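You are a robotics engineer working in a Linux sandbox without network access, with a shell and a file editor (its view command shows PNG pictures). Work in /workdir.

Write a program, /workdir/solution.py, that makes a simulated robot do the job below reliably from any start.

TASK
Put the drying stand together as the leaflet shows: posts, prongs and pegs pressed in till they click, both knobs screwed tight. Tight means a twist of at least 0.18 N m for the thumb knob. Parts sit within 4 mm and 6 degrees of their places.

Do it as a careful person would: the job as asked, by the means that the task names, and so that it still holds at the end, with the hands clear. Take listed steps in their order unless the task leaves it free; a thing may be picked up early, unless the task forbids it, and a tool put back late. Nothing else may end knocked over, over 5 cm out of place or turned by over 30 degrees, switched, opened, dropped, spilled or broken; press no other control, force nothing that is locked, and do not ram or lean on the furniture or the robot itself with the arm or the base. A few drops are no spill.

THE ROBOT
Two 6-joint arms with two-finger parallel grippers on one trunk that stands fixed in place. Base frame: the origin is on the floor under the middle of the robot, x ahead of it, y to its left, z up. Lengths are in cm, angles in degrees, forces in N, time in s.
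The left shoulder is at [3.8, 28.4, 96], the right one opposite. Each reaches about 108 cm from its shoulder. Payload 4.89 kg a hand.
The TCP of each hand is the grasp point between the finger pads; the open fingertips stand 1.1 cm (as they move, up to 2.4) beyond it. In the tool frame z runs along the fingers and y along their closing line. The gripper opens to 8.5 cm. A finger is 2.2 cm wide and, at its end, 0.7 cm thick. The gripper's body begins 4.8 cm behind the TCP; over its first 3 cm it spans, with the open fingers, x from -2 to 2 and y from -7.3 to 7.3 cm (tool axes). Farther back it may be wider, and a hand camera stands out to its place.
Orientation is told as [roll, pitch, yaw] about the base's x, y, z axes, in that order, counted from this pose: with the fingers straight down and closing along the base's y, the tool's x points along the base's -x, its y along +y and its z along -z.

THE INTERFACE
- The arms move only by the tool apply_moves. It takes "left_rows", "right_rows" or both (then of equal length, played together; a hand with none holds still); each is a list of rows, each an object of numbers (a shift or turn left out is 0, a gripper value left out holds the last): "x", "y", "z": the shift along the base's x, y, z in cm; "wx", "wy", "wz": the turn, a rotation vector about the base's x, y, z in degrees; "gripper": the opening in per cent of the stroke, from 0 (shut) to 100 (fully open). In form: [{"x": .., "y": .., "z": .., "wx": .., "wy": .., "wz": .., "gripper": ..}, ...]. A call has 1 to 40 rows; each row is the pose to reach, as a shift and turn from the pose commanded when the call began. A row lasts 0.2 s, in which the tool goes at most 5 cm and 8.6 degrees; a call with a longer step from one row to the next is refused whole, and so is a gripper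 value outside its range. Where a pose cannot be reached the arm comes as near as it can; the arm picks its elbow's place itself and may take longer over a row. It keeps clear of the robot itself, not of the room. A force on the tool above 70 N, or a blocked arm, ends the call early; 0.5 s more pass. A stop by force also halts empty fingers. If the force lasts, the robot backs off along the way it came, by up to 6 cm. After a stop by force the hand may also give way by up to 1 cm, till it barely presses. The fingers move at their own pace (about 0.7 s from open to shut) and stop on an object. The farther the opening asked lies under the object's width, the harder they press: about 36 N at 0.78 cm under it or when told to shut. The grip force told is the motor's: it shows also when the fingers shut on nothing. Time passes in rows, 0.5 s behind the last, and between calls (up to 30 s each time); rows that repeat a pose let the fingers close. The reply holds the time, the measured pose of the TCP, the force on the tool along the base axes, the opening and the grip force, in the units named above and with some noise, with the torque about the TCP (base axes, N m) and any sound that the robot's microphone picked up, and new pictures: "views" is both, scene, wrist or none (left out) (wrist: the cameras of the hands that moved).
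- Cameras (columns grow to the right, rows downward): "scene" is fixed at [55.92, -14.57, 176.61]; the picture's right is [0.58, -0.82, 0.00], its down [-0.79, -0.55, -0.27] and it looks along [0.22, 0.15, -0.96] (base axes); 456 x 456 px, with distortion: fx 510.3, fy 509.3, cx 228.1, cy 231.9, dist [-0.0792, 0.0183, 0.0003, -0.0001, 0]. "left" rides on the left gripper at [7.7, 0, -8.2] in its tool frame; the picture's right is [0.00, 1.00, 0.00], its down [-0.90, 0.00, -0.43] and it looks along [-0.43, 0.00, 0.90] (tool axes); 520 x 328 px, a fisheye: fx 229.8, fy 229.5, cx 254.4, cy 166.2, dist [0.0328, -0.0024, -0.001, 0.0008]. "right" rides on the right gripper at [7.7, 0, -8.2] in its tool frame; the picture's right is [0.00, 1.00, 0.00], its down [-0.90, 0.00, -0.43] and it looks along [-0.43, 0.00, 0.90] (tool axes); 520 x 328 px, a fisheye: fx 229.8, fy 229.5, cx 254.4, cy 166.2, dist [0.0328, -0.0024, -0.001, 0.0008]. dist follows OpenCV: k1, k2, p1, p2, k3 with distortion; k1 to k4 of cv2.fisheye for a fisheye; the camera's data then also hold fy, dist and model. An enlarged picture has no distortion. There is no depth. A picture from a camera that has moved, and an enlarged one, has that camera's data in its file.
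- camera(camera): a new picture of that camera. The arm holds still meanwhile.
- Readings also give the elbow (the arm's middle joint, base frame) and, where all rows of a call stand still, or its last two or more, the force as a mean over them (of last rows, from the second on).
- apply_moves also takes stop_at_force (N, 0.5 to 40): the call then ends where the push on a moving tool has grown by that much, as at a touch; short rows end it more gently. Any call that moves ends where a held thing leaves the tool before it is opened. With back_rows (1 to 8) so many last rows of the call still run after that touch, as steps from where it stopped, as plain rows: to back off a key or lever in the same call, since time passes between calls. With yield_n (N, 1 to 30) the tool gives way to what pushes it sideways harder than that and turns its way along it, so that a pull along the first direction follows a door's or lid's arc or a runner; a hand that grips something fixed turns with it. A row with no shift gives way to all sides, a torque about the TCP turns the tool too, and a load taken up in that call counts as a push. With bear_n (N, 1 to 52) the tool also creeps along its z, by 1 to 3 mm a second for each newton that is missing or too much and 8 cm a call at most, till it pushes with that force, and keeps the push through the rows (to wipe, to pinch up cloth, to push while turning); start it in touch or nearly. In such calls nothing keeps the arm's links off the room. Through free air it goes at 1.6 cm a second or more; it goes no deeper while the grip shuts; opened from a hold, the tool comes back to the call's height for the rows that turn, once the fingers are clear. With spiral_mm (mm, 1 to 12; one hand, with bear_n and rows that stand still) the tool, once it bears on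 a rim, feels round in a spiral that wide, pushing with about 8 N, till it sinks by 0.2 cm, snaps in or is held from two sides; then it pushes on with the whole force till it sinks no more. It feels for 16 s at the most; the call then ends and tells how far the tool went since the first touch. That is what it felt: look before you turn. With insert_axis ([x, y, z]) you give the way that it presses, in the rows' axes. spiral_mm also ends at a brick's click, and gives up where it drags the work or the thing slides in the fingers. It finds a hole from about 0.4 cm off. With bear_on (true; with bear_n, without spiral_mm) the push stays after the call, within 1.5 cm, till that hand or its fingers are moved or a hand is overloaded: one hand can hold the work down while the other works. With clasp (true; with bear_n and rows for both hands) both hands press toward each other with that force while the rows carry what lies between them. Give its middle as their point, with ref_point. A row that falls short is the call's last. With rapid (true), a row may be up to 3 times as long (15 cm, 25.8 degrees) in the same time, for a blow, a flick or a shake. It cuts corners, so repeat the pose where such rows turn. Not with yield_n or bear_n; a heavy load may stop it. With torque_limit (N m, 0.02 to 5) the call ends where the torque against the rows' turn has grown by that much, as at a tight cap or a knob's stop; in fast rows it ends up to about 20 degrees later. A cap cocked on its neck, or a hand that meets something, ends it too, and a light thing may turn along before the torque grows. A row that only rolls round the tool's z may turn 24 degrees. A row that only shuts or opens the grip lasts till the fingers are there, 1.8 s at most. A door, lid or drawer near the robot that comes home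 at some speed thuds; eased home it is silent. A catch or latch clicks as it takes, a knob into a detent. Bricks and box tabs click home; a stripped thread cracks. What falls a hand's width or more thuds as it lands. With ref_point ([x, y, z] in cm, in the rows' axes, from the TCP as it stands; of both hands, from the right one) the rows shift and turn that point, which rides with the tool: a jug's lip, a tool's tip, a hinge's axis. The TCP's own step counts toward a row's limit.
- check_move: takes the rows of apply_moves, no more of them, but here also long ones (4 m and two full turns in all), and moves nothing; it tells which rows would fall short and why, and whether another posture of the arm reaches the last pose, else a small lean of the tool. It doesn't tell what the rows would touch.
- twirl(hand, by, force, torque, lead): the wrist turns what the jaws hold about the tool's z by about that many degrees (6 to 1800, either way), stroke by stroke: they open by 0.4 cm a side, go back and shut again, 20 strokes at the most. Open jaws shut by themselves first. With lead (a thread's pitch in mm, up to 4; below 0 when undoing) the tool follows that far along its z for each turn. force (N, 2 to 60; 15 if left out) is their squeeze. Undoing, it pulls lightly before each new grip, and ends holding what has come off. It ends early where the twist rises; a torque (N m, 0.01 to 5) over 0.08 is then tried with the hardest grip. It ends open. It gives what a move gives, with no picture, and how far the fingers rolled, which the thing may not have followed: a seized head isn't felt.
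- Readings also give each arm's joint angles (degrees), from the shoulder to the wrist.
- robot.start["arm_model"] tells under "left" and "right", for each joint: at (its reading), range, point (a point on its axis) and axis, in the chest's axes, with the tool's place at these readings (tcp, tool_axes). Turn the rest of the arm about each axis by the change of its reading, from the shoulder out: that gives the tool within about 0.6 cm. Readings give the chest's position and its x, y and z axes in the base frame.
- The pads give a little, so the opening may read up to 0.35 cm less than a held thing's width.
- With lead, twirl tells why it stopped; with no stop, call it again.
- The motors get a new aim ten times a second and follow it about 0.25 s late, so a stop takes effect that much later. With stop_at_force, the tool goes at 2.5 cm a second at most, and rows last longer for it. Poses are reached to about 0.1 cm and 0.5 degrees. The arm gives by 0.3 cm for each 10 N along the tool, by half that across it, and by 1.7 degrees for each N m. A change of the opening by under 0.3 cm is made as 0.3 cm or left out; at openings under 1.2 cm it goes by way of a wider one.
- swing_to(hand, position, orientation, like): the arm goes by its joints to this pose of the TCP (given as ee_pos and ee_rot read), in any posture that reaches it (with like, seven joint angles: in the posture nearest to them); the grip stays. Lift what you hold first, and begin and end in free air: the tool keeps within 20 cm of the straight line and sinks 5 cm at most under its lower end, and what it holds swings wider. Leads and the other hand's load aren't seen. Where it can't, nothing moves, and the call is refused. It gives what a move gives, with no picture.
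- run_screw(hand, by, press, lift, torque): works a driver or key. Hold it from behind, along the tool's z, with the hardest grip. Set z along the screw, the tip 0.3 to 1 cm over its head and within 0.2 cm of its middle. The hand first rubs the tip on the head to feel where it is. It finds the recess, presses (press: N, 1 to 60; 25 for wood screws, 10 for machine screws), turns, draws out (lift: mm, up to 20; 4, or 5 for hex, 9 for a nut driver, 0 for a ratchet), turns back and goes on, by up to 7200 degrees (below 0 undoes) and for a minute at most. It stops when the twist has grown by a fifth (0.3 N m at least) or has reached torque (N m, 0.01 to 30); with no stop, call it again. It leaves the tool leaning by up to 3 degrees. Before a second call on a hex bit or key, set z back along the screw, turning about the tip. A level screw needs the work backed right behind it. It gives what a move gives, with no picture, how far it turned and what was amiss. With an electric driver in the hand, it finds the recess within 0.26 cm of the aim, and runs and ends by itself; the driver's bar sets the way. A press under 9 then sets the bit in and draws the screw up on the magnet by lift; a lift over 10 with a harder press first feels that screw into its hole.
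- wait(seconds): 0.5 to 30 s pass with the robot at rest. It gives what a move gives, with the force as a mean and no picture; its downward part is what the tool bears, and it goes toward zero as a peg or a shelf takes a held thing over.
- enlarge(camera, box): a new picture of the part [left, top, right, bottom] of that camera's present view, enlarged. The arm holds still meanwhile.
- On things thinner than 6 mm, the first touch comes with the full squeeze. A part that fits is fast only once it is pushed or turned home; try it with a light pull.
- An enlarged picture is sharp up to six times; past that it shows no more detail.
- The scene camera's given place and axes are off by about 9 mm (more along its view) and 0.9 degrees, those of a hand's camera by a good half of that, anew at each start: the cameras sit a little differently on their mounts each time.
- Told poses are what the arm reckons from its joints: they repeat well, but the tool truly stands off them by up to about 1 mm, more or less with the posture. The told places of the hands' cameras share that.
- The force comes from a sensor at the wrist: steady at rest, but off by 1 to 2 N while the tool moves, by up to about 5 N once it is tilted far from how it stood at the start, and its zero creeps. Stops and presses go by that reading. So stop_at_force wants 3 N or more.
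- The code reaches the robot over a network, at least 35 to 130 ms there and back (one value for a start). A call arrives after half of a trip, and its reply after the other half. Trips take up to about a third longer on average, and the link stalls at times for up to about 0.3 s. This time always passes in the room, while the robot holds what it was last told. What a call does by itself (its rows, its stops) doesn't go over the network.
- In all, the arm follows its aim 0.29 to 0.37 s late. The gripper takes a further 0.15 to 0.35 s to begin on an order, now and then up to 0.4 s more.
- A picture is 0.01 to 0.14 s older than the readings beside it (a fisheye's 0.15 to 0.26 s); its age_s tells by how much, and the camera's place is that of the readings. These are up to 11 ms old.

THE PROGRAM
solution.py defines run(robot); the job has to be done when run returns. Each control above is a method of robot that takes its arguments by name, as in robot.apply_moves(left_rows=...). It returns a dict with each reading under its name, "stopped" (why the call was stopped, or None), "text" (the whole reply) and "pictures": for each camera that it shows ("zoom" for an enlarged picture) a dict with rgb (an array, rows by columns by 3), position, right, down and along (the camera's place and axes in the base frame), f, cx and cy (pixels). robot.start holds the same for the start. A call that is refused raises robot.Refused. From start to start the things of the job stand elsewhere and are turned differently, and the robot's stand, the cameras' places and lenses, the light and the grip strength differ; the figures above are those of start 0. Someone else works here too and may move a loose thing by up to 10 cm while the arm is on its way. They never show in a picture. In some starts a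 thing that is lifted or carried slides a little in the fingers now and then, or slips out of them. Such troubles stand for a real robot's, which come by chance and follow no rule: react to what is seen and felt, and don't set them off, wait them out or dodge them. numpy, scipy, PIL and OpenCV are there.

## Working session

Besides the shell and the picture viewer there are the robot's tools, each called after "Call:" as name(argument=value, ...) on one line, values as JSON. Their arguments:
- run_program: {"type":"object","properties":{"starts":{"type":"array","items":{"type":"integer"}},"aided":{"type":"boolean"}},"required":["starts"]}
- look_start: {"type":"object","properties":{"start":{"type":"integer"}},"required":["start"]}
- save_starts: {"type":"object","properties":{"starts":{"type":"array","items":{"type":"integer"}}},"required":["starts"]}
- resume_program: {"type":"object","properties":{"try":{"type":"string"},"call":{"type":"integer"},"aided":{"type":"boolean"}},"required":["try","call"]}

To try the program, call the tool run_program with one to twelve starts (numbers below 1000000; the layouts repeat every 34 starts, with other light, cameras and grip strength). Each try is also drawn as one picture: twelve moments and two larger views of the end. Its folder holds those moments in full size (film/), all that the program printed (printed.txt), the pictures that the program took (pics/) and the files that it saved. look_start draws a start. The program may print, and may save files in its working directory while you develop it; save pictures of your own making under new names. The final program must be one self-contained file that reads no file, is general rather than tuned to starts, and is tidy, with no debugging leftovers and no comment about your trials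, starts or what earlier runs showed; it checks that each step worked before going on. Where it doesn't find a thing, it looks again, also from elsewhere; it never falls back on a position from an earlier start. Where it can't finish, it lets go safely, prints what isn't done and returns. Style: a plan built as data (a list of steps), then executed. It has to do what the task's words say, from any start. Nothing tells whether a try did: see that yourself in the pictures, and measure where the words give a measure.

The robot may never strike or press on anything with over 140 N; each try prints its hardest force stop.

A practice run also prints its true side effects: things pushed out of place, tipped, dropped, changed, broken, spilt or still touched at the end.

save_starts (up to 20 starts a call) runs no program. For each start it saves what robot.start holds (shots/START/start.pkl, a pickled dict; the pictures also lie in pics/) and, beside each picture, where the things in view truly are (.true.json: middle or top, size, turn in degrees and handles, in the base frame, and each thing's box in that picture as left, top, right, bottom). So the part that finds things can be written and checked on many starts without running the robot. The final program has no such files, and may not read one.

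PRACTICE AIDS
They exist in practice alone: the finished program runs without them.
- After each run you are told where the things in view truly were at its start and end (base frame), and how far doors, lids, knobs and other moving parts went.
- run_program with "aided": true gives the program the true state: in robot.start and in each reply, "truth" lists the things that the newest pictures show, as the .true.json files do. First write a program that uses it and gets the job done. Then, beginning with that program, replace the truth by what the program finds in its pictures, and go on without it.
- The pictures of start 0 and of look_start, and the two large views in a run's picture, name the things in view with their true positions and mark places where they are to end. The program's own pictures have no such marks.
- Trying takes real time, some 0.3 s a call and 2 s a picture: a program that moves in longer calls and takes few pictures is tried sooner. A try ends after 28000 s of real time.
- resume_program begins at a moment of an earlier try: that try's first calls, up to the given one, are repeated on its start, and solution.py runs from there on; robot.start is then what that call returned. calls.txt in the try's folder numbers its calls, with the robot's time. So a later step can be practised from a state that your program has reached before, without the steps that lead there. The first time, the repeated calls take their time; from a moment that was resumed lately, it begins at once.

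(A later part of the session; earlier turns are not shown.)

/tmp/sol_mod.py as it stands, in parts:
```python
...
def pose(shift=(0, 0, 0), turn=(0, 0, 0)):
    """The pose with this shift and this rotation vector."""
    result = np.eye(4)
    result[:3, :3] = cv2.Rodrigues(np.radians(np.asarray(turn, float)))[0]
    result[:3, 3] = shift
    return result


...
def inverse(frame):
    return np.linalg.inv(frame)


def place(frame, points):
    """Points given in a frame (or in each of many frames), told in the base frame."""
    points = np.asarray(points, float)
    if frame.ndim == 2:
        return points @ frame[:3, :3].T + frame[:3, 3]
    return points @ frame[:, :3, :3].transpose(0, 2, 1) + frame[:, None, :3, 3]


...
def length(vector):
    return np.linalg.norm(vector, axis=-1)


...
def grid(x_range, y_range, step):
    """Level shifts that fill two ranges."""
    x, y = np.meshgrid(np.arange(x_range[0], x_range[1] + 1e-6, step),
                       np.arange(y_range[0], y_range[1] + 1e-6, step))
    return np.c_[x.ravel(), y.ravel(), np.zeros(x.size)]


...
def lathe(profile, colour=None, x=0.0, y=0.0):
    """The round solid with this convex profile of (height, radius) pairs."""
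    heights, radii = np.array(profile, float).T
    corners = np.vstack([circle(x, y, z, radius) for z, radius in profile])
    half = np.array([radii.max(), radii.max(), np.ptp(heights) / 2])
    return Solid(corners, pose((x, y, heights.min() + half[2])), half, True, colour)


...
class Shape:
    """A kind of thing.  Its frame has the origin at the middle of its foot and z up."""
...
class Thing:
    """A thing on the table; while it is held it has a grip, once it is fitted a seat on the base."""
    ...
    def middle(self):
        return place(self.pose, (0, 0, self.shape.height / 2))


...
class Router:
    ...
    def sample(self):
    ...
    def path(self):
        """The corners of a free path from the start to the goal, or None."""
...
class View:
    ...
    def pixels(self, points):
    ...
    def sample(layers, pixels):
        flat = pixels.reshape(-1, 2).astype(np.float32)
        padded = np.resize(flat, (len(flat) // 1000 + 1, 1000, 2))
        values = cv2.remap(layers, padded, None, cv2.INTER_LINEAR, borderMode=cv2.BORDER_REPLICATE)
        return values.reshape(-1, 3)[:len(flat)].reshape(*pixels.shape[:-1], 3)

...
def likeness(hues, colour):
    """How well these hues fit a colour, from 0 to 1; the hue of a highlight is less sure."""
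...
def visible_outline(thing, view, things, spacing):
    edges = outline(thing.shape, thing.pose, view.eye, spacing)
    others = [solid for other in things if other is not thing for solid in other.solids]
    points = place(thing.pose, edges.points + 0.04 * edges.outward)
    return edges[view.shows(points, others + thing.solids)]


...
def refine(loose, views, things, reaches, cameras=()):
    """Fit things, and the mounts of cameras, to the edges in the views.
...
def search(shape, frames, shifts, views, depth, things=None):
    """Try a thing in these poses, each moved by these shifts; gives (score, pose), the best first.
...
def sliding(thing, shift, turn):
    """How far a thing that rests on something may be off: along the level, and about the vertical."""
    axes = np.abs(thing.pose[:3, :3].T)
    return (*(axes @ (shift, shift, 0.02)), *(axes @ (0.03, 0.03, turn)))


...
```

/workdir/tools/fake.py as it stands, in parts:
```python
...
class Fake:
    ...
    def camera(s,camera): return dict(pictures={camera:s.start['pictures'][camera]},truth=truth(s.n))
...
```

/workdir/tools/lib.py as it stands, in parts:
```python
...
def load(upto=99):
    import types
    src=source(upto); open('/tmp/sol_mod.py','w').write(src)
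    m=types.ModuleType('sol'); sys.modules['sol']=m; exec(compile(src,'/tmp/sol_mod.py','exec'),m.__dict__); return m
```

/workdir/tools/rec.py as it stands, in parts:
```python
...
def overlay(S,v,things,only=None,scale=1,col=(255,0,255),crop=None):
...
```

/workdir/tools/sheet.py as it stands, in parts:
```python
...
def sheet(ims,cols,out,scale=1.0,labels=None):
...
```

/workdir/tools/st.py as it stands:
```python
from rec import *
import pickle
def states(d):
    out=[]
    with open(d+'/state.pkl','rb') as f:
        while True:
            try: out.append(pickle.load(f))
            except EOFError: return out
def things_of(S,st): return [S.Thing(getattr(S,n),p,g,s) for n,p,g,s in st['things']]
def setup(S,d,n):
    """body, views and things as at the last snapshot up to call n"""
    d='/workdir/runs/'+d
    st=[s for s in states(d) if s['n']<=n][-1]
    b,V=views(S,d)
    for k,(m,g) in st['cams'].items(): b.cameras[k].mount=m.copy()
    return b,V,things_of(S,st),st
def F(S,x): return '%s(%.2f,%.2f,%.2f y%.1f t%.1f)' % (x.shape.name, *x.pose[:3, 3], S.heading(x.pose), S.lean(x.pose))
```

```bash
cd /workdir; cat > tools/lg.sh <<'EOF'
#!/bin/bash
# lg.sh RUN from to : log lines between two calls
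awk -v a=$2 -v b=$3 '$1>=a && $1<=b' /workdir/runs/$1/log.txt | grep -v "plan .* None" | cut -c1-${4:-190}
EOF
chmod +x tools/lg.sh; tools/lg.sh 018_start0 50 260
```

```text
54 t122  measure knob(70.69,-14.82,74.77 y0.0 t0.0) -> [0.86 knob(70.73,-14.78,74.00 y1.1 t0.0)]
60 t135  measure knob(80.65,-14.80,74.80 y0.0 t0.0) -> [0.70 knob(80.34,-14.78,74.83 y-0.1 t0.0)]
60 t135 found knob(80.34,-14.78,74.83 y-0.1 t0.0) T[80.2, -14.7, 75.8] z74.8 y178 t0 q [0.80 0.70 0.68 0.63 0.66]
60 t135  plan post [right 1.50 tilt 22.00 [-0.21 0.00 15.72]] 0.2s
60 t135  plan post [right 1.50 tilt 31.00 [-0.29 0.00 15.68]] 0.2s
68 t152   load hoverq 0.68 q [0.54 0.48] dfoot [0.00 0.09 0.03] rot [0.02 0.04 -0.01] post(87.97,-9.22,77.56 y90.1 t0.3) T[87.8, -9.0, 87.0] z77.5 y-90 t0 gap 1.81
71 t159   load hoverq 0.48 q [0.82 0.89] dfoot [-0.46 -0.10 0.01] rot [-0.13 1.18 -0.01] post(86.40,9.47,79.80 y-0.4 t1.2) T[86.2, 9.4, 89.3] z79.8 y180 t1 gap 1.81
74 t164   lined q [0.90 0.96] base(81.49,21.34,73.95 y-90.4 t0.0) sweep 0.00 turn [0.20 0.20 0.34]
77 t173   down rim 2.70 -> 0.21 lat [0.02 0.01] F [1.30 -3.30 0.10] T [0.48 0.06 0.24]
78 t174    more 7 z 90.68 F [-0.55 -0.22 5.17]
79 t176    more 7 z 90.63 F [-2.06 -0.07 10.97]
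80 t177    more 3.50 z 90.62 F [-1.78 -0.39 14.01]
81 t178    more 3.50 z 90.61 F [-1.87 -0.04 15.65]
82 t180 !! snap None
82 t180    more 3.50 z 90.55 F [-6.91 -2.18 16.81]
86 t186   sits True 0.96 T[85.9, 9.4, 84.3] z74.8 y179 t0
86 t186 == post 2
86 t186  plan post [left 0.64 tilt 22.00 [-0.21 0.00 15.72]] 0.1s
95 t209   load hoverq 0.83 q [0.87 0.89] dfoot [0.07 0.04 -0.01] rot [0.18 -0.13 -0.01] post(87.90,-4.06,77.60 y0.0 t0.1) T[87.7, -4.0, 87.0] z77.5 y-90 t0 gap 1.81
98 t213   load hoverq 0.89 q [0.88 0.84] dfoot [0.03 0.03 -0.04] rot [0.04 -0.01 -0.03] post(86.07,33.33,79.80 y-0.4 t0.2) T[85.9, 33.4, 89.2] z79.7 y-91 t0 gap 1.81
99 t215   lined q [0.93 0.91] base(81.56,21.30,73.98 y-90.5 t0.0) sweep 0.00 turn [-0.10 -0.26 -0.07]
102 t224   down rim 2.70 -> 0.42 lat [0.00 0.05] F [0.50 0.60 0.40] T [-0.08 0.04 -0.04]
103 t226    more 7 z 90.85 F [-0.95 0.72 7.44]
104 t227    more 3.50 z 90.84 F [-2.32 0.58 9.47]
105 t228    more 3.50 z 90.84 F [-2.36 1.32 12.75]
106 t230    more 3.50 z 90.82 F [-1.79 1.04 16.15]
107 t231 !! snap None
107 t231    more 3.50 z 90.75 F [-5.78 2.50 18.87]
111 t238   sits True 0.96 T[86.1, 33.4, 84.3] z74.8 y-91 t0
111 t238 == rail
111 t238  plan rail [left 0.75 tilt 0.00 [-5.00 0.00 2.12]] 0.0s
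119 t254   load hoverq 0.66 q [0.52 0.53] dfoot [0.03 -0.10 -0.03] rot [-0.01 0.17 0.08] rail(76.35,-16.63,78.63 y-90.3 t0.4) T[76.3, -16.5, 79.2] z78.6 y-90 t0 gap 2.20
122 t259   load hoverq 0.53 q [0.47 0.45] dfoot [0.05 0.02 0.01] rot [-0.01 -0.48 0.24] rail(86.10,21.34,95.36 y-90.8 t0.4) T[86.0, 21.4, 96.0] z95.3 y-91 t0 gap 2.20
127 t267   lined q [0.45 0.89] base(81.44,21.34,73.98 y-91.0 t0.0) sweep 0.00 turn [-0.05 0.10 0.07]
130 t275   down rim 2.00 -> 0.05 lat [0.02 -0.01] F [0.30 0.20 1.00] T [0.12 0.03 -0.01]
131 t275   load hoverq 0.89 q [0.67 0.67] dfoot [-0.06 -0.04 -0.04] rot [-0.00 0.45 -0.26] rail(86.09,21.21,91.87 y-90.8 t0.4) T[86.0, 21.4, 92.4] z91.8 y-91 t0 gap 2.20
135 t282   sits True 0.79 T[86.0, 21.4, 92.4] z91.8 y-91 t0
135 t282 == knob 1
135 t282  plan knob [left 2.74 tilt 0.00 [0.00 0.00 2.72]] 0.5s
135 t282  plan knob [left 3.24 tilt 12.00 [-0.28 0.00 2.90]] 0.5s
143 t299   load hoverq 0.87 q [0.81 0.75] dfoot [-0.03 -0.03 0.01] rot [0.00 0.06 -0.00] knob(70.84,-14.83,76.80 y-29.8 t0.3) T[70.6, -14.7, 77.9] z76.8 y-93 t0 gap 2.96
146 t306   load hoverq 0.75 q [0.65 0.67] dfoot [0.08 -0.04 0.08] rot [-0.02 -0.17 -0.00] knob(85.88,9.16,96.04 y148.9 t0.2) T[86.1, 9.2, 97.2] z96.1 y85 t0 gap 2.96
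147 t309   lined q [0.67 0.92] base(81.46,21.32,73.97 y-90.6 t0.0) sweep 270 turn [0.11 0.02 0.56]
150 t314   down rim 0.80 -> 0.72 lat [-0.00 -0.01] F [-0.40 0.30 0.60] T [-0.05 -0.07 0.01]
151 t316    more 4.04 z 96.51 F [0.04 0.60 4.12]
152 t324    stroke 270 270 z 96.38 F [0.40 -3.80 3.70] tw 0.02 gap 2.96
154 t326    more -9 z 96.53 F [0.06 0.89 -8.52]
155 t328    more 9 z 96.41 F [2.51 -0.32 -2.98]
155 t328   fast True
159 t347    stroke 270 270 z 96.26 F [0.20 0.60 -0.20] tw -0.05 gap 2.96
163 t367    stroke 270 270 z 96.16 F [-0.10 -0.60 -0.20] tw 0.00 gap 2.96
167 t386    stroke 270 270 z 96.13 F [1.20 0.40 0.10] tw -0.02 gap 2.96
171 t406    stroke 270 270 z 96.04 F [2.10 -0.30 0.20] tw 0.01 gap 2.96
175 t425    stroke 270 270 z 95.93 F [0.90 -2.60 -0.20] tw 0.02 gap 2.96
179 t438    more 8.00 z 95.94 F [-0.78 -1.08 6.17]
180 t439    more 7.83 z 95.94 F [-1.24 -0.69 13.85]
181 t447    stroke 70 70 z 95.89 F [-2.80 0.40 14.60] tw 0.05 gap 2.96
182 t455    stroke 70 70 z 95.85 F [-2.00 -0.40 12.30] tw 0.02 gap 2.93
183 t462    stroke 70 70 z 95.80 F [1.20 -0.40 13.00] tw 0.01 gap 2.93
184 t470    stroke 60.00 60.00 z 95.78 F [1.60 -2.80 12.30] tw 0.04 gap 2.93
189 t484    more 8.00 z 95.81 F [-0.38 0.69 7.10]
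190 t485    more 6.90 z 95.81 F [-0.59 0.90 13.34]
191 t492    stroke 70 70 z 95.79 F [-0.60 0.10 13.10] tw 0.01 gap 2.96
192 t500    stroke 70 70 z 95.73 F [-0.20 0.30 12.80] tw 0.05 gap 2.96
193 t508    stroke 70 70 z 95.72 F [-0.40 -0.40 12.30] tw 0.05 gap 2.96
194 t515    stroke 60.00 60.00 z 95.68 F [-1.20 -0.20 12.90] tw 0.01 gap 2.96
199 t529    more 8.00 z 95.75 F [0.43 1.28 9.15]
200 t530    more 4.85 z 95.75 F [0.05 1.44 12.53]
201 t538    stroke 70 70 z 95.70 F [0.40 -0.90 11.40] tw 0.02 gap 2.93
202 t544 !! None stopped in row 18 (left hand): the torque grew by the amount asked; the commanded pose is now the measured one
202 t544    stroke 70 33.97 z 95.71 F [0.10 0.50 0.20] tw -0.14 gap 2.93
203 t546 !! pop stopped in row 5 (left hand): the torque grew by the amount asked; the commanded pose is now the measured one
203 t546    stroke 70 6.19 z 95.70 F [-0.50 0.30 -0.10] tw -0.03 gap 2.93
204 t547 !! None stopped in row 4 (left hand): the torque grew by the amount asked; the commanded pose is now the measured one
204 t547    stroke 70 1.08 z 95.70 F [0.40 -0.40 0.30] tw -0.15 gap 2.93
205 t549 !! None stopped in row 4 (left hand): the torque grew by the amount asked; the commanded pose is now the measured one
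205 t549    stroke 70 1.49 z 95.70 F [0.40 -0.30 -0.20] tw -0.08 gap 2.93
206 t550 !! None stopped in row 4 (left hand): the torque grew by the amount asked; the commanded pose is now the measured one
206 t550    stroke 70 0.84 z 95.70 F [-0.20 -0.70 -0.20] tw -0.06 gap 2.89
207 t551 !! None stopped in row 4 (left hand): the torque grew by the amount asked; the commanded pose is now the measured one
207 t551    stroke 70 0.76 z 95.69 F [0.30 -0.60 0.60] tw -0.15 gap 2.89
208 t552 !! None stopped in row 4 (left hand): the torque grew by the amount asked; the commanded pose is now the measured one
208 t552    stroke 70 1.08 z 95.69 F [0.20 -0.60 0.00] tw -0.15 gap 2.89
209 t554 !! None stopped in row 4 (left hand): the torque grew by the amount asked; the commanded pose is now the measured one
209 t554    stroke 70 1.33 z 95.69 F [0.70 0.10 0.30] tw -0.14 gap 2.89
210 t555 !! None stopped in row 4 (left hand): the torque grew by the amount asked; the commanded pose is now the measured one
210 t555    stroke 70 1.33 z 95.69 F [0.40 0.40 0.50] tw -0.30 gap 2.89
211 t556 !! None stopped in row 4 (left hand): the torque grew by the amount asked; the commanded pose is now the measured one
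211 t556    stroke 70 1.16 z 95.69 F [0.30 -0.30 -0.30] tw -0.25 gap 2.89
212 t558 !! None stopped in row 4 (left hand): the torque grew by the amount asked; the commanded pose is now the measured one
212 t558    stroke 70 1.33 z 95.69 F [0.80 -0.40 0.50] tw -0.23 gap 2.89
217 t568    more 8.00 z 96.45 F [-0.14 3.30 6.68]
218 t569    more 7.32 z 96.43 F [0.17 3.06 13.64]
219 t572 !! None stopped in row 8 (left hand): the torque grew by the amount asked; the commanded pose is now the measured one
219 t572    stroke 70 10.78 z 96.32 F [1.00 0.80 1.20] tw -0.38 gap 2.83
220 t573 !! None stopped in row 5 (left hand): the torque grew by the amount asked; the commanded pose is now the measured one
220 t573    stroke 70 2.75 z 96.32 F [0.00 0.20 0.20] tw -0.08 gap 2.89
221 t575 !! None stopped in row 4 (left hand): the torque grew by the amount asked; the commanded pose is now the measured one
221 t575    stroke 70 0.72 z 96.32 F [-0.20 -0.10 0.00] tw -0.06 gap 2.89
222 t576 !! None stopped in row 4 (left hand): the torque grew by the amount asked; the commanded pose is now the measured one
222 t576    stroke 70 0.68 z 96.31 F [-0.40 -0.30 0.20] tw 0.01 gap 2.93
223 t577 !! None stopped in row 3 (left hand): the torque grew by the amount asked; the commanded pose is now the measured one
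223 t577    stroke 70 0.76 z 96.31 F [0.10 -0.90 0.30] tw -0.07 gap 2.93
224 t578 !! None stopped in row 4 (left hand): the torque grew by the amount asked; the commanded pose is now the measured one
224 t578    stroke 70 0.92 z 96.31 F [0.20 -0.30 0.10] tw -0.17 gap 2.93
225 t580 !! None stopped in row 4 (left hand): the torque grew by the amount asked; the commanded pose is now the measured one
225 t580    stroke 70 1.00 z 96.31 F [0.20 -0.10 -0.10] tw -0.15 gap 2.93
226 t581 !! None stopped in row 4 (left hand): the torque grew by the amount asked; the commanded pose is now the measured one
226 t581    stroke 70 1.08 z 96.31 F [0.60 -0.50 -0.40] tw -0.19 gap 2.96
227 t582 !! None stopped in row 4 (left hand): the torque grew by the amount asked; the commanded pose is now the measured one
227 t582    stroke 70 1.25 z 96.31 F [0.50 -0.10 0.30] tw -0.23 gap 2.96
228 t583 !! None stopped in row 4 (left hand): the torque grew by the amount asked; the commanded pose is now the measured one
228 t583    stroke 70 1.25 z 96.31 F [0.30 0.10 -0.20] tw -0.23 gap 2.96
229 t585 !! None stopped in row 4 (left hand): the torque grew by the amount asked; the commanded pose is now the measured one
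229 t585    stroke 70 1.81 z 96.31 F [1.00 0.00 0.20] tw -0.26 gap 2.96
230 t589 !! None stopped in row 15 (left hand): the torque grew by the amount asked; the commanded pose is now the measured one
230 t589    stroke 70 26.05 z 96.31 F [0.40 -0.90 -0.40] tw -0.19 gap 2.89
235 t597    more 8.00 z 97.54 F [0.02 0.25 3.55]
236 t599    more 8.00 z 97.52 F [-0.30 0.20 10.33]
237 t600    more 3.67 z 97.51 F [-0.85 0.84 14.45]
238 t609 !! snap None
238 t609    stroke 70 70 z 97.41 F [-5.00 -4.40 11.90] tw 0.08 gap 0.00
239 t617    stroke 70 70 z 97.41 F [-1.50 -3.30 12.20] tw 0.11 gap 0.00
240 t628    stroke 70 70 z 97.42 F [-5.20 -4.80 13.60] tw 0.12 gap 0.00
241 t634    stroke 60.00 60.00 z 97.41 F [-4.70 0.20 13.20] tw 0.07 gap 0.00
246 t649    more 8.00 z 98.49 F [0.46 0.02 0.24]
247 t650    more 8.00 z 98.04 F [0.70 0.25 0.73]
248 t652    more 8.00 z 97.63 F [0.22 0.61 0.53]
249 t653    more 8.00 z 97.42 F [-0.08 0.66 4.25]
250 t654    more 8.00 z 97.41 F [-0.57 0.99 12.68]
251 t662    stroke 70 70 z 97.40 F [-4.60 -2.20 11.60] tw 0.11 gap 0.00
252 t670    stroke 70 70 z 97.42 F [-1.20 -2.90 11.20] tw 0.12 gap 0.00
253 t677    stroke 70 70 z 97.41 F [-5.30 -2.40 14.20] tw 0.11 gap 0.00
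254 t684    stroke 60.00 60.00 z 97.41 F [2.60 -1.20 14.10] tw 0.13 gap 0.00
259 t698    more 8.00 z 98.47 F [-0.21 0.12 0.15]
260 t700    more 8.00 z 98.04 F [0.42 -0.36 0.08]
```

```bash
cd /workdir; tools/lg.sh 018_start8 125 260; grep -h "fast\|!!\|TROU" runs/018_start2/log.txt runs/018_start13/log.txt | cut -c1-120 | head -40
```

```text
125 t255   lined q [0.52 0.96] base(83.15,25.46,73.96 y-91.0 t0.0) sweep 0.00 turn [0.18 -0.15 0.09]
128 t263   down rim 2.00 -> 0.05 lat [0.07 0.00] F [-0.30 1.20 0.70] T [-0.07 -0.01 0.02]
129 t263   load hoverq 0.96 q [0.76 0.76] dfoot [-0.06 -0.01 -0.05] rot [-0.00 0.26 -0.06] rail(87.82,25.32,91.86 y-91.0 t0.3) T[87.9, 25.5, 92.4] z91.8 y-91 t0 gap 2.20
133 t270   sits True 0.75 T[87.9, 25.5, 92.4] z91.8 y-91 t0
133 t270 == knob 1
133 t270  plan knob [left 4.14 tilt 22.00 [-0.55 0.00 2.96]] 0.4s
133 t270  plan knob [left 4.05 tilt 31.00 [-0.81 0.00 2.95]] 0.4s
141 t287   load hoverq 0.57 q [0.54 0.56] dfoot [-0.02 -0.04 0.00] rot [-0.01 -0.00 -0.01] knob(81.74,-23.44,77.61 y-29.5 t0.2) T[81.7, -23.5, 78.6] z77.5 y-179 t1 gap 2.92
144 t293   load hoverq 0.56 q [0.66 0.77] dfoot [-0.13 -0.03 0.12] rot [0.09 -0.74 -0.00] knob(87.56,13.52,96.00 y69.2 t0.7) T[87.6, 13.4, 97.0] z95.9 y-71 t2 gap 2.92
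147 t298   lined q [0.77 0.93] base(83.21,25.46,73.94 y-91.0 t0.0) sweep 180 turn [0.12 -0.18 -0.07]
150 t303   down rim 0.80 -> 0.78 lat [-0.02 0.08] F [1.60 -0.50 1.10] T [0.10 0.08 0.10]
151 t305    more 4.40 z 96.79 F [-2.16 0.80 4.29]
152 t310 !! None stopped in row 25 (left hand): the torque grew by the amount asked; the commanded pose is now the measured one
152 t310    stroke 180 170.18 z 96.74 F [0.20 3.40 3.00] tw -0.05 gap 2.88
154 t313    more -9 z 97.12 F [-1.43 6.25 -10.21]
155 t314    more 9 z 96.87 F [-0.44 3.33 -6.79]
155 t314   fast False
156 t316 TROUBLE the knob has not caught its thread
157 t317 == knob 1
160 t325   load hoverq 0.93 q [0.18 0.57] dfoot [-0.43 0.10 0.89] rot [0.13 2.70 0.03] knob(87.90,13.84,94.97 y69.5 t2.8) T[87.9, 13.5, 96.0] z94.8 y-75 t6 gap 2.88
163 t327   load hoverq 0.57 q [0.54 0.53] dfoot [-0.02 -0.05 0.02] rot [0.08 0.01 -0.01] knob(87.60,13.42,95.88 y69.6 t0.2) T[87.6, 13.1, 97.0] z95.7 y-75 t6 gap 2.88
163 t327 TROUBLE the base is not where it was
164 t329 == knob 1
165 t331 !! thud stopped in row 6 (left hand): the held thing left the tool; the commanded pose is now the measured one
165 t331 TROUBLE stopped in row 6 (left hand): the held thing left the tool; the commanded pose is now the measured one
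71 t159 !! snap None
98 t212 !! snap None
149 t315   fast True
218 t580 !! pop stopped in row 25 (left hand): the torque grew by the amount asked; the commanded pose is now the measur
219 t583 !! None stopped in row 6 (left hand): the torque grew by the amount asked; the commanded pose is now the measur
220 t584 !! None stopped in row 3 (left hand): the torque grew by the amount asked; the commanded pose is now the measur
221 t588 !! None stopped in row 13 (left hand): the torque grew by the amount asked; the commanded pose is now the measu
222 t592 !! None stopped in row 8 (left hand): the torque grew by the amount asked; the commanded pose is now the measur
223 t593 !! None stopped in row 4 (left hand): the torque grew by the amount asked; the commanded pose is now the measur
224 t594 !! None stopped in row 4 (left hand): the torque grew by the amount asked; the commanded pose is now the measur
225 t596 !! None stopped in row 4 (left hand): the torque grew by the amount asked; the commanded pose is now the measur
226 t597 !! None stopped in row 4 (left hand): the torque grew by the amount asked; the commanded pose is now the measur
227 t598 !! None stopped in row 4 (left hand): the torque grew by the amount asked; the commanded pose is now the measur
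228 t600 !! None stopped in row 4 (left hand): the torque grew by the amount asked; the commanded pose is now the measur
229 t601 !! None stopped in row 4 (left hand): the torque grew by the amount asked; the commanded pose is now the measur
236 t613 !! snap stopped in row 3 (left hand): the torque grew by the amount asked; the commanded pose is now the measur
237 t618 !! pop stopped in row 15 (left hand): the torque grew by the amount asked; the commanded pose is now the measur
238 t619 !! None stopped in row 3 (left hand): the torque grew by the amount asked; the commanded pose is now the measur
239 t620 !! None stopped in row 3 (left hand): the torque grew by the amount asked; the commanded pose is now the measur
240 t621 !! None stopped in row 3 (left hand): the torque grew by the amount asked; the commanded pose is now the measur
241 t623 !! None stopped in row 4 (left hand): the torque grew by the amount asked; the commanded pose is now the measur
242 t624 !! None stopped in row 4 (left hand): the torque grew by the amount asked; the commanded pose is now the measur
243 t625 !! None stopped in row 4 (left hand): the torque grew by the amount asked; the commanded pose is now the measur
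244 t626 !! None stopped in row 4 (left hand): the torque grew by the amount asked; the commanded pose is now the measur
245 t628 !! None stopped in row 4 (left hand): the torque grew by the amount asked; the commanded pose is now the measur
246 t629 !! None stopped in row 5 (left hand): the torque grew by the amount asked; the commanded pose is now the measur
247 t634 !! None stopped in row 17 (left hand): the torque grew by the amount asked; the commanded pose is now the measu
316 t842 !! snap None
324 t869 TROUBLE the knob does not get tight
324 t869 TROUBLE no free path
324 t869 TROUBLE no free path
324 t869 TROUBLE no free path
71 t161 !! snap None
94 t202 !! snap None
175 t363   fast False
176 t367 TROUBLE the knob has not caught its thread
192 t401   fast True
244 t630 !! None stopped in row 28 (left hand): the torque grew by the amount asked; the commanded pose is now the measu
245 t631 !! pop stopped in row 4 (left hand): the torque grew by the amount asked; the commanded pose is now the measure
246 t633 !! None stopped in row 5 (left hand): the torque grew by the amount asked; the commanded pose is now the measur
```

```bash
cd /workdir; tools/lg.sh 018_start13 95 200 170 | grep -v "stroke 2"; tools/lg.sh 018_start2 135 219 150 | grep -v "more"
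```

```text
98 t209   sits True 0.93 T[81.4, 40.6, 84.3] z74.8 y-94 t0
98 t209 == rail
98 t209  plan rail [right 3.56 tilt 22.00 [-5.92 0.00 3.98]] 1.8s
98 t209  plan rail [left 1.48 tilt 0.00 [-5.00 0.00 2.72]] 0.2s
108 t231   load hoverq 0.92 q [0.79 0.86] dfoot [-0.10 0.07 -0.13] rot [0.02 0.44 0.11] rail(71.64,-13.86,76.91 y-86.8 t0.3) T[71.8, -13.9, 77.9] z76.8 y-86 t91 gap 1.20
111 t239   load hoverq 0.86 q [0.77 0.81] dfoot [0.02 0.05 0.01] rot [0.01 -0.33 0.30] rail(68.28,-5.97,77.11 y89.9 t41.9) T[68.8, -5.9, 77.8] z76.5 y90 t132 gap 1.20
116 t248   down rim 0.20 -> 0.12 lat [0.03 0.01] F [2.60 2.20 -2.60] T [-0.15 0.50 0.37]
125 t264  measure rail(69.03,-5.99,74.00 y90.3 t0.0) -> [0.72 rail(69.53,-5.84,74.00 y90.0 t0.0)]
125 t264  plan rail [left 1.48 tilt 0.00 [-5.00 0.00 2.72]] 0.2s
134 t284   load hoverq 0.72 q [0.58 0.57] dfoot [-0.00 0.07 -0.05] rot [0.01 0.34 -0.18] rail(69.37,-5.93,76.83 y-90.1 t0.3) T[69.5, -5.9, 77.4] z76.8 y90 t180 gap 2.20
137 t292   load hoverq 0.57 q [0.50 0.51] dfoot [-0.04 0.00 0.02] rot [-0.01 0.06 0.15] rail(80.74,28.72,95.31 y85.7 t0.3) T[80.7, 28.7, 95.9] z95.3 y-94 t180 gap 2.20
144 t302   lined q [0.51 0.92] base(76.11,28.86,73.94 y-93.8 t0.0) sweep 0.00 turn [0.05 -0.23 0.20]
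147 t311   down rim 2.00 -> 0.05 lat [0.03 0.01] F [0.00 0.10 0.90] T [0.03 -0.05 0.04]
148 t311   load hoverq 0.92 q [0.55 0.63] dfoot [0.02 -0.00 0.03] rot [-0.00 -0.46 0.07] rail(80.71,28.56,91.77 y86.0 t0.1) T[80.7, 28.5, 92.4] z91.8 y-94 t180 gap 2.20
152 t318   sits True 0.70 T[80.7, 28.6, 92.4] z91.8 y-94 t180
152 t318 == knob 1
152 t318  plan knob [left 3.26 tilt 31.00 [-0.81 0.00 2.95]] 0.4s
152 t318  plan knob [left 5.96 tilt 22.00 [-0.55 0.00 2.96]] 0.4s
160 t335   load hoverq 0.55 q [0.27 0.47] dfoot [-1.46 -0.04 0.66] rot [-0.01 2.26 -0.01] knob(81.93,-22.45,77.26 y-28.6 t2.7) T[80.8, -21.8, 78.6] z77.6 y-153 t0 gap 3.0
163 t341   load hoverq 0.47 q [0.39 0.57] dfoot [0.87 0.04 -0.23] rot [-0.22 -0.08 0.04] knob(80.14,15.82,96.28 y95.7 t0.4) T[80.2, 15.4, 97.4] z96.3 y-29 t2 gap 3.00
166 t343   load hoverq 0.57 q [0.59 0.60] dfoot [-0.03 0.02 -0.05] rot [-0.15 -0.15 0.01] knob(79.95,16.74,96.07 y95.7 t0.4) T[80.0, 16.3, 97.2] z96.1 y-29 t2 gap 3.00
167 t345   lined q [0.60 0.94] base(76.10,28.85,73.92 y-93.8 t0.1) sweep 230 turn [-0.48 -0.01 0.53]
170 t351   down rim 0.80 -> 0.79 lat [-0.01 0.02] F [-0.20 0.00 0.50] T [0.04 -0.01 0.00]
171 t352    more 3.74 z 97.06 F [-0.37 0.74 4.40]
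174 t362    more -9 z 97.51 F [0.39 -0.16 0.35]
175 t363    more 9 z 97.12 F [0.40 -0.44 1.56]
175 t363   fast False
176 t367 TROUBLE the knob has not caught its thread
177 t368 == knob 1
181 t378   load hoverq 0.94 q [0.67 0.69] dfoot [0.13 -0.00 0.02] rot [-0.23 -0.27 0.01] knob(80.00,16.54,96.05 y95.8 t0.5) T[80.0, 16.2, 97.2] z96.1 y-29 t1 gap 3.00
184 t382   lined q [0.69 0.94] base(76.08,28.82,73.91 y-93.7 t0.1) sweep 230 turn [0.25 0.19 0.55]
187 t388   down rim 0.80 -> 0.81 lat [0.04 0.06] F [-0.60 0.40 0.50] T [-0.02 -0.03 -0.01]
188 t390    more 3.64 z 97.09 F [-0.27 -0.06 4.20]
191 t400    more -9 z 97.19 F [0.14 -1.51 -6.59]
192 t401    more 9 z 97.04 F [0.55 -1.90 -0.82]
192 t401   fast True
137 t290   load hoverq 0.86 q [0.87 0.87] dfoot [-0.06 0.09 -0.00] rot [0.02 0.03 0.00] knob(69.79,-17.56,76.80 y-32.5 t0.2) T[69.6, -17.4, 77.9] z76.
140 t295   load hoverq 0.87 q [0.79 0.79] dfoot [0.01 -0.11 0.05] rot [-0.02 -0.28 -0.02] knob(91.66,24.67,96.00 y67.3 t0.3) T[91.6, 24.5, 97.1] z96.1
141 t297   lined q [0.79 0.95] base(80.51,18.57,73.96 y7.2 t0.0) sweep 170 turn [-0.18 -0.15 -0.10]
144 t303   down rim 0.80 -> 0.78 lat [0.04 -0.02] F [0.20 0.40 0.90] T [-0.06 0.03 -0.01]
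146 t311    stroke 170 170 z 96.62 F [0.60 -0.30 4.90] tw 0.06 gap 2.93
149 t315   fast True
153 t330    stroke 170 170 z 96.58 F [3.70 1.60 0.50] tw 0.07 gap 2.89
157 t346    stroke 170 170 z 96.52 F [6.00 2.50 1.70] tw 0.06 gap 2.96
161 t363    stroke 170 170 z 96.44 F [6.40 3.20 0.30] tw 0.06 gap 3.00
165 t380    stroke 170 170 z 96.36 F [5.30 3.40 0.80] tw 0.08 gap 2.89
169 t396    stroke 170 170 z 96.35 F [4.50 0.80 2.30] tw 0.04 gap 2.96
173 t413    stroke 170 170 z 96.28 F [4.00 1.30 1.00] tw 0.06 gap 3.00
177 t430    stroke 170 170 z 96.17 F [4.20 1.70 0.10] tw 0.05 gap 2.96
181 t447    stroke 170 170 z 96.15 F [3.30 1.70 0.40] tw 0.02 gap 2.89
185 t462    stroke 170 170 z 96.04 F [4.90 1.50 0.80] tw 0.06 gap 2.96
191 t482    stroke 70 70 z 96.02 F [0.00 1.90 12.20] tw 0.02 gap 3.00
192 t490    stroke 70 70 z 95.98 F [-0.50 0.70 12.70] tw 0.07 gap 3.00
193 t494    stroke 30.00 30.00 z 95.98 F [0.70 0.20 14.80] tw 0.06 gap 3.00
200 t514    stroke 70 70 z 95.95 F [-0.80 0.80 12.70] tw 0.01 gap 2.89
201 t522    stroke 70 70 z 95.92 F [-0.80 1.20 14.00] tw 0.02 gap 2.89
202 t526    stroke 30.00 30.00 z 95.90 F [2.80 0.40 15.30] tw 0.05 gap 2.89
209 t548    stroke 70 70 z 95.91 F [-3.80 2.90 11.10] tw -0.01 gap 2.93
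210 t556    stroke 70 70 z 95.86 F [-1.00 4.20 13.30] tw 0.05 gap 2.93
211 t560    stroke 30.00 30.00 z 95.80 F [-0.20 3.60 13.00] tw 0.09 gap 2.93
218 t580 !! pop stopped in row 25 (left hand): the torque grew by the amount asked; the commanded pose is now the measured one
218 t580    stroke 70 49.12 z 95.79 F [0.40 1.40 0.20] tw -0.12 gap 3.00
219 t583 !! None stopped in row 6 (left hand): the torque grew by the amount asked; the commanded pose is now the measured one
219 t583    stroke 70 8.49 z 95.78 F [0.20 -0.40 0.20] tw 0.00 gap 3.00
```

Call:
resume_program(try="018_start0", call=135, aided=true)

```text
start 0: the program ran to its end; ended at 490 s after 138 calls; force stops 0; side effects: dry knob0 is still touched; picture: runs/019_start0/film.png
truly, at the start (base frame, cm): drying stand base middle [81.4, 21.4, 76.1], turned -91.0 degrees; cloth rail middle [76.2, -16.5, 76.4], turned -90.0 degrees; chopstick holder middle [82.3, -2.0, 79.2], turned 1.0 degrees; wooden post middle [87.7, -4.0, 84.3], turned -90.0 degrees; thumb knob middle [70.6, -14.7, 75.0], turned -93.0 degrees; wooden post middle [87.7, -9.0, 84.3], turned -90.0 degrees; thumb knob middle [80.2, -14.7, 75.8], turned 178.0 degrees; bottle prong middle [87.7, -14.0, 82.6], turned 180.0 degrees; bottle prong middle [87.7, -19.0, 82.6], turned -180.0 degrees; glass peg middle [87.7, -24.0, 79.8], turned -180.0 degrees; glass peg middle [87.7, -29.0, 79.8], turned -180.0 degrees
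truly, at the end (base frame, cm): drying stand base middle [81.4, 21.7, 76.1], turned -90.0 degrees; cloth rail middle [86.1, 21.7, 92.4], turned -90.0 degrees; chopstick holder middle [82.3, -2.0, 79.2], turned 1.0 degrees; wooden post middle [86.1, 33.6, 84.3], turned -90.0 degrees; thumb knob middle [86.2, 9.2, 95.9], turned 78.0 degrees; wooden post middle [85.9, 9.7, 84.3], turned 180.0 degrees; thumb knob middle [80.2, -14.7, 75.8], turned 178.0 degrees; bottle prong middle [87.7, -14.0, 82.6], turned 180.0 degrees; bottle prong middle [87.7, -19.0, 82.6], turned 180.0 degrees; glass peg middle [87.7, -24.0, 79.8], turned 180.0 degrees; glass peg middle [87.7, -29.0, 79.8], turned 180.0 degrees; drying stand leaflet middle [111.4, 5.7, 87.3], turned -76.0 degrees; parts board middle [82.5, -16.5, 75.3], turned -90.0 degrees
[] wall 471 cpu 3
```

```bash
cd /workdir; grep "RESULT\|TRUE\|down\|resumed\|lift\|stroke" runs/019_start0/log.txt | cut -c1-130
```

```text
0 t282 resumed /workdir/runs/018_start0/state.pkl 135 knob 1
15 t313   down rim 0.80 -> 0.65 lat [-0.07 0.04] F [-0.20 0.40 -0.20] T [-0.02 0.05 0.00]
16 t313 TRUE knob [85.90 9.40 94.80] 0 post [85.90 9.40 84.30] 0
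18 t316    stroke 15 15 z 96.48 F [-3.20 2.80 2.80] tw 0.05 gap 2.96
20 t319 RESULT [-0.20 0] 5 15 True
21 t319 TRUE knob [86.00 9.40 94.90] 0 post [85.90 9.40 84.40] 0
27 t328 lift None
31 t335   down rim 0.80 -> 0.69 lat [-0.01 0.00] F [-1.00 1.00 0.20] T [0.01 -0.14 0.02]
32 t335 TRUE knob [85.90 9.30 94.80] 0 post [85.90 9.30 84.30] 0
35 t339    stroke 15 15 z 96.47 F [0.90 1.80 2.60] tw 0.02 gap 2.96
37 t342 RESULT [-0.20 0] 2 15 True
38 t342 TRUE knob [85.90 9.30 94.80] 0 post [85.90 9.30 84.30] 0
45 t352 lift None
49 t359   down rim 0.80 -> 0.69 lat [0.02 -0.12] F [-0.80 -1.90 -0.90] T [0.08 -0.16 0.00]
50 t359 TRUE knob [85.90 9.30 94.80] 0 post [85.90 9.30 84.30] 0
52 t363    stroke 15 15 z 96.45 F [0.20 -1.00 4.30] tw 0.04 gap 2.93
54 t366 RESULT [-0.20 0.15] 5 15 True
55 t366 TRUE knob [86.00 9.30 94.80] 0 post [86.00 9.30 84.30] 0
60 t373 lift None
64 t380   down rim 0.80 -> 0.78 lat [-0.07 0.02] F [-0.80 -0.50 0.60] T [0.05 -0.11 -0.01]
65 t380 TRUE knob [85.90 9.60 94.80] 0 post [86.00 9.30 84.30] 0
67 t384    stroke 15 15 z 96.56 F [-0.30 -0.20 4.20] tw 0.01 gap 2.93
69 t386 RESULT [-0.20 0.25] 5 15 False
72 t391    stroke 30 30 z 96.48 F [1.50 -1.70 2.80] tw 0.03 gap 2.89
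74 t394 RESULT [-0.20 0.25] 5 45 True
75 t394 TRUE knob [86.00 9.30 94.80] 0 post [86.00 9.30 84.30] 0
81 t404 lift None
85 t411   down rim 0.80 -> 0.77 lat [-0.03 -0.05] F [-0.10 -0.10 0.60] T [0.02 -0.01 0.02]
86 t411 TRUE knob [85.90 9.60 94.80] 0 post [86.00 9.30 84.30] 0
88 t414    stroke 15 15 z 96.50 F [-0.10 -3.10 3.80] tw 0.02 gap 2.89
90 t417 RESULT [-0.20 0.35] 5 15 True
91 t417 TRUE knob [85.90 9.40 94.80] 0 post [85.90 9.40 84.30] 0
96 t425 lift None
100 t432   down rim 0.80 -> 0.77 lat [-0.06 0.02] F [-0.40 0.10 0.10] T [0.00 -0.04 0.01]
101 t432 TRUE knob [85.90 9.80 94.80] 0 post [85.90 9.40 84.30] 0
103 t435    stroke 15 15 z 96.56 F [-0.10 -0.50 2.50] tw 0.00 gap 2.89
105 t438 RESULT [-0.20 0.45] 5 15 False
108 t443    stroke 30 30 z 96.54 F [0.10 -0.20 3.30] tw 0.01 gap 2.89
110 t446 RESULT [-0.20 0.45] 5 45 False
113 t451    stroke 60 60 z 96.47 F [3.90 -1.50 2.80] tw 0.04 gap 2.89
115 t455 RESULT [-0.20 0.45] 5 105 True
116 t455 TRUE knob [86.00 9.50 94.80] 0 post [85.90 9.50 84.30] 0
122 t466 lift None
126 t474   down rim 0.80 -> 0.72 lat [0.00 0.10] F [-0.30 0.30 0.60] T [0.10 0.03 0.00]
127 t474 TRUE knob [85.90 9.60 94.80] 0 post [85.90 9.60 84.30] 0
130 t479    stroke 15 15 z 96.48 F [-2.40 2.60 8.70] tw 0.02 gap 2.83
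132 t481 RESULT [-0.20 0.25] 10 15 True
133 t481 TRUE knob [86.00 9.60 94.80] 0 post [85.90 9.60 84.30] 0
137 t488 lift None
```

```bash
cd /workdir; cat > /tmp/a.py <<'EOF'
import sys; sys.path.insert(0,'/workdir/tools')
from st import *
S=load()
ims=[]
for d,ns in (('018_start13',(160,166)),('018_start0',(143,146)),('018_start8',(141,144)),('018_start2',(137,140))):
    for n in ns:
        b,V,T,st=setup(S,d,n)
        v=[v for v in V if v.index==n][0]
        h=list(st['held'])[0]; k=T[st['held'][h]]; k.pose=v.tools[h]@S.inverse(k.grip)
        im=overlay(S,v,T,[k],scale=3 if v.model else 390/520,crop=390)
        ims.append(im)
sheet(ims,4,'/workdir/pics/a.png')
EOF
python /tmp/a.py
```

```text
(no output)
```

View /workdir/pics/a.png

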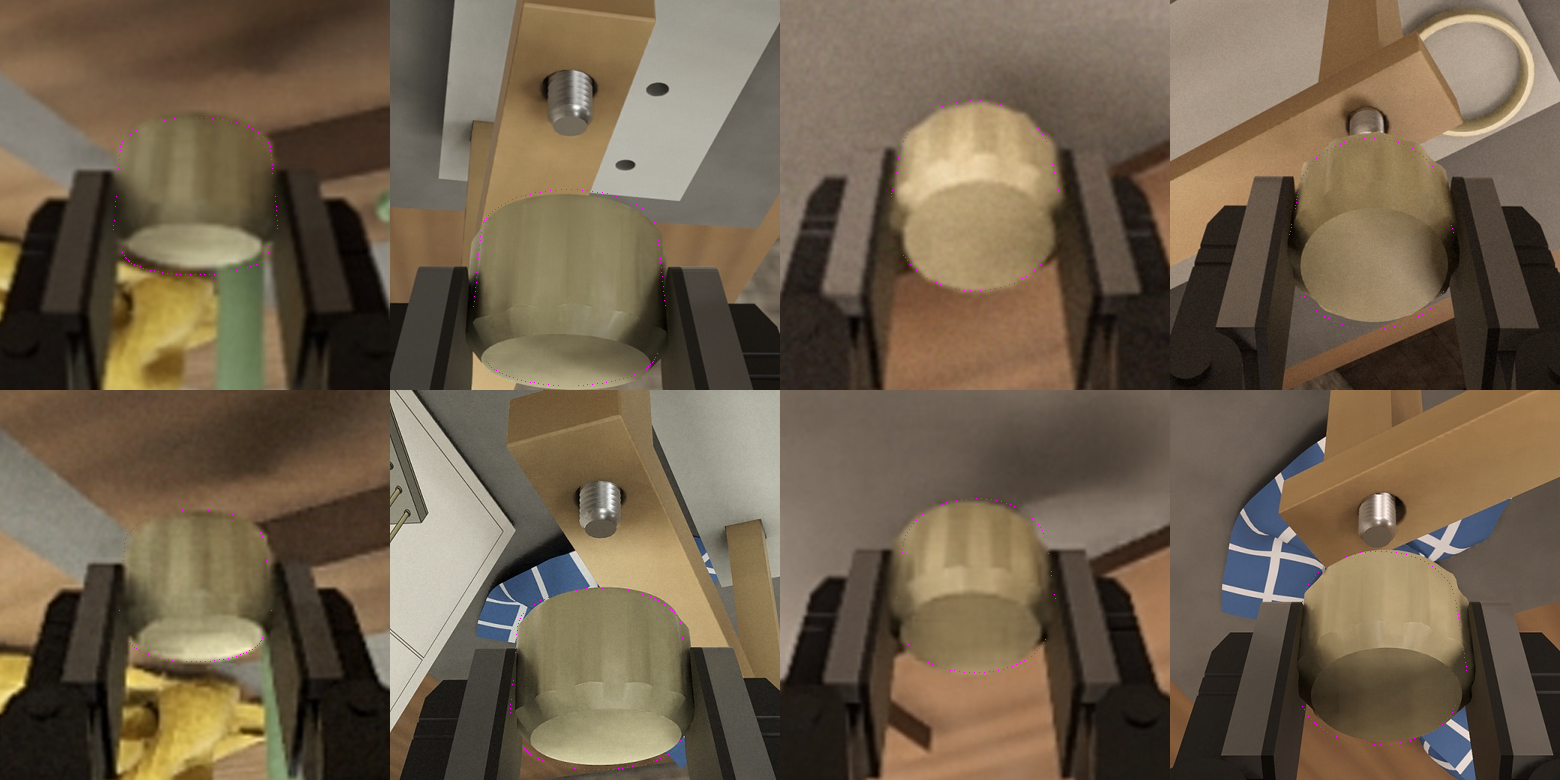

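```bash
cd /workdir; cat > /tmp/a.py <<'EOF'
import sys; sys.path.insert(0,'/workdir/tools')
from st import *
S=load()
np.set_printoptions(precision=2,suppress=True,linewidth=200)
for d,ns in (('018_start13',(160,166)),('018_start0',(143,146)),('018_start8',(141,144)),('018_start2',(137,140))):
    for n in ns:
        b,V,T,st=setup(S,d,n)
        v=[v for v in V if v.index==n][0]
        h=list(st['held'])[0]; k=T[st['held'][h]]; k.pose=v.tools[h]@S.inverse(k.grip)
        e=S.visible_outline(k,v,T,0.3)
        p=S.place(k.pose,e.points-0.2*e.outward); hu=v.sample(v.hues,v.pixels(p))
        print(d,n,len(e),v.camera.grey, np.percentile(hu,[10,50,90],axis=0).T.tolist().__repr__()[:0], *np.percentile(hu,[10,50,90],axis=0).T, S.likeness(hu,'cream').mean().round(2))
EOF
python /tmp/a.py
```

```text
018_start13 160 35 [0.04 0.1 ]  [0.01 0.1  0.17] [0.24 0.3  0.37] [-1.25 -0.62 -0.03] 0.56
018_start13 166 33 [0.04 0.1 ]  [0.06 0.07 0.09] [0.24 0.3  0.34] [-0.84 -0.47 -0.29] 0.9
018_start0 143 27 [0.18 0.16]  [0.06 0.08 0.1 ] [0.25 0.29 0.31] [-0.36 -0.14  0.03] 0.83
018_start0 146 27 [0.18 0.16]  [0.03 0.06 0.08] [0.19 0.28 0.34] [-0.67 -0.45 -0.28] 0.88
018_start8 141 29 [0.02 0.13]  [0.07 0.11 0.17] [0.27 0.31 0.36] [-0.71 -0.36  0.43] 0.58
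018_start8 144 31 [0.02 0.13]  [0.05 0.06 0.09] [0.25 0.27 0.29] [-0.47 -0.35  0.27] 0.91
018_start2 137 30 [0.16 0.16]  [0.05 0.07 0.08] [0.26 0.29 0.3 ] [-0.77 -0.5  -0.35] 0.93
018_start2 140 29 [0.16 0.16]  [0.05 0.07 0.09] [0.24 0.27 0.29] [-1.17 -0.22 -0.08] 0.86
```

```bash
cd /workdir; cat > /tmp/a.py <<'EOF'
import sys; sys.path.insert(0,'/workdir/tools')
from st import *
S=load()
np.set_printoptions(precision=2,suppress=True,linewidth=200)
STUD=S.Shape("stud",[S.lathe([(0,0.4),(0.68,0.4),(0.8,0.29)],"rim")],symmetry=0)
ims=[]
for d,ns in (('018_start13',(166,181)),('018_start0',(146,)),('017_start0',(257,281)),('018_start8',(144,)),('018_start2',(140,))):
    for n in ns:
        b,V,T,st=setup(S,d,n)
        v=[v for v in V if v.index==n][0]; w=[v for v in V if v.index==n-1][0]
        h=list(st['held'])[0]; k=T[st['held'][h]]; k.pose=v.tools[h]@S.inverse(k.grip)
        base=T[0]; S.refine({base: S.sliding(base, 0.2, 0.3)}, [w], T, S.FINE)
        for t in T:
            if t.seat is not None: t.pose=base.pose@t.seat
        stud=min([S.Thing(STUD,base.pose@S.pose((*s,19.0))) for s in S.SOCKETS],key=lambda t:S.length(t.middle-k.middle))
        p0=stud.pose[:3,3].copy()
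        others=[t for t in T if t.shape is not S.POST]
        stud.pose=S.search(STUD,[stud.pose],S.grid((-.5,.5),(-.5,.5),.05),[v],0.1,others)[0][1]
        q=S.refine({stud:S.sliding(stud,.2,.01)},[v],others,(.1,.06,.04))[stud]
        tk=max([o for o in v.truth if o['name'].endswith('knob')],key=lambda o:o['centre'][2]); tp=min([o for o in v.truth if o['name'].endswith('post')],key=lambda o:S.length(np.array(o['centre'])-tk['centre']))
        true=np.array(tk['centre'][:2])-tp['centre'][:2]
        print(d,n,'q%.2f'%q,'err by base',(k.middle-p0)[:2]-true,'by stud',(k.middle-stud.middle)[:2]-true,'dz',round(k.middle[2]-tk['centre'][2],2),'dir',-v.tools[h][:2,0])
        ims.append(overlay(S,v,others,[stud],scale=2,crop=300))
sheet(ims,4,'/workdir/pics/a.png')
EOF
python /tmp/a.py
```

```text
018_start13 166 q0.39 err by base [-0.07  0.51] by stud [-0.08  0.43] dz -0.18 dir [-0.09  0.87]
018_start13 181 q0.37 err by base [0.   0.58] by stud [-0.02  0.52] dz -0.13 dir [-0.09  0.86]
018_start0 146 q0.24 err by base [-0.29  0.16] by stud [-0.07  0.21] dz -0.08 dir [-0.86  0.52]
017_start0 257 q0.50 err by base [-0.38  0.25] by stud [-0.17  0.17] dz -0.09 dir [-0.86  0.51]
017_start0 281 q0.77 err by base [-0.41  0.04] by stud [-0.19  0.  ] dz -0.14 dir [-0.86  0.51]
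018_start8 144 q0.67 err by base [-0.05  0.01] by stud [-0.01 -0.17] dz 0.12 dir [0.3 0.8]
018_start2 140 q0.56 err by base [0.24 0.21] by stud [0.21 0.09] dz -0.05 dir [0.38 0.9 ]
```

View /workdir/pics/a.png

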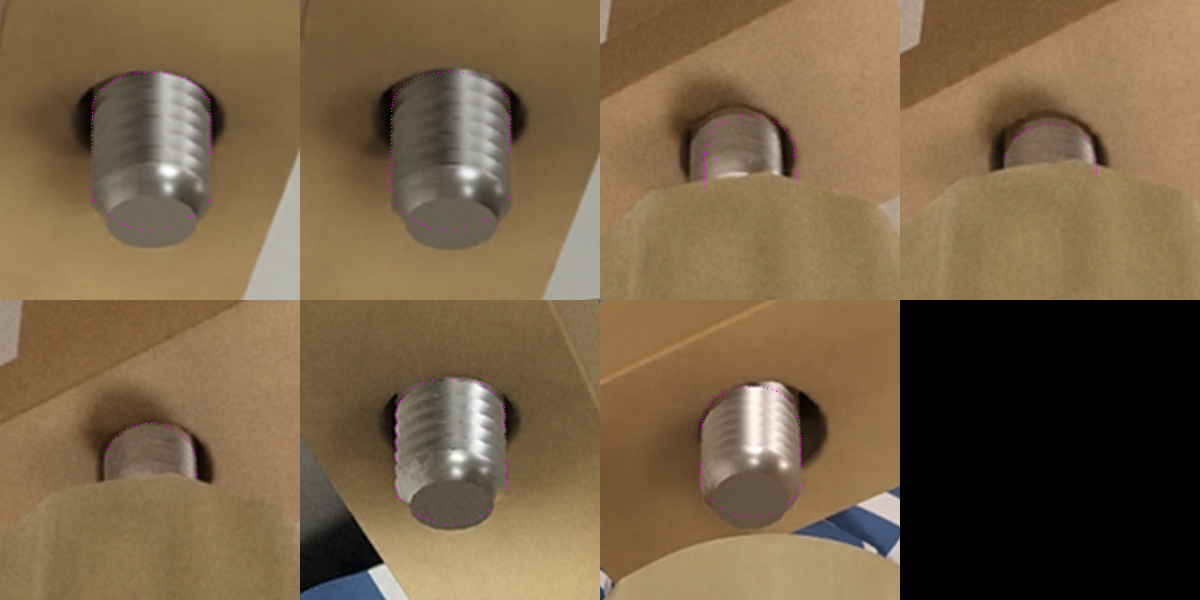

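```bash
cd /workdir; sed -i 's/^STUD=.*/STUD=S.Shape("stud",[S.lathe([(0,0.39),(1.84,0.39),(2.0,0.28)],"rim")],symmetry=0)/; s/(\*s,19.0)/(*s,17.8)/' /tmp/a.py; python /tmp/a.py
```

```text
018_start13 166 q0.32 err by base [-0.07  0.51] by stud [-0.07  0.41] dz -0.18 dir [-0.09  0.87]
018_start13 181 q0.30 err by base [0.   0.58] by stud [0.01 0.37] dz -0.13 dir [-0.09  0.86]
018_start0 146 q0.64 err by base [-0.29  0.16] by stud [-0.32  0.2 ] dz -0.08 dir [-0.86  0.52]
017_start0 257 q0.37 err by base [-0.38  0.25] by stud [-0.33  0.24] dz -0.09 dir [-0.86  0.51]
017_start0 281 q0.58 err by base [-0.41  0.04] by stud [-0.35  0.08] dz -0.14 dir [-0.86  0.51]
018_start8 144 q0.57 err by base [-0.05  0.01] by stud [0.06 0.02] dz 0.12 dir [0.3 0.8]
018_start2 140 q0.48 err by base [0.23 0.2 ] by stud [0.32 0.34] dz -0.05 dir [0.38 0.9 ]
```

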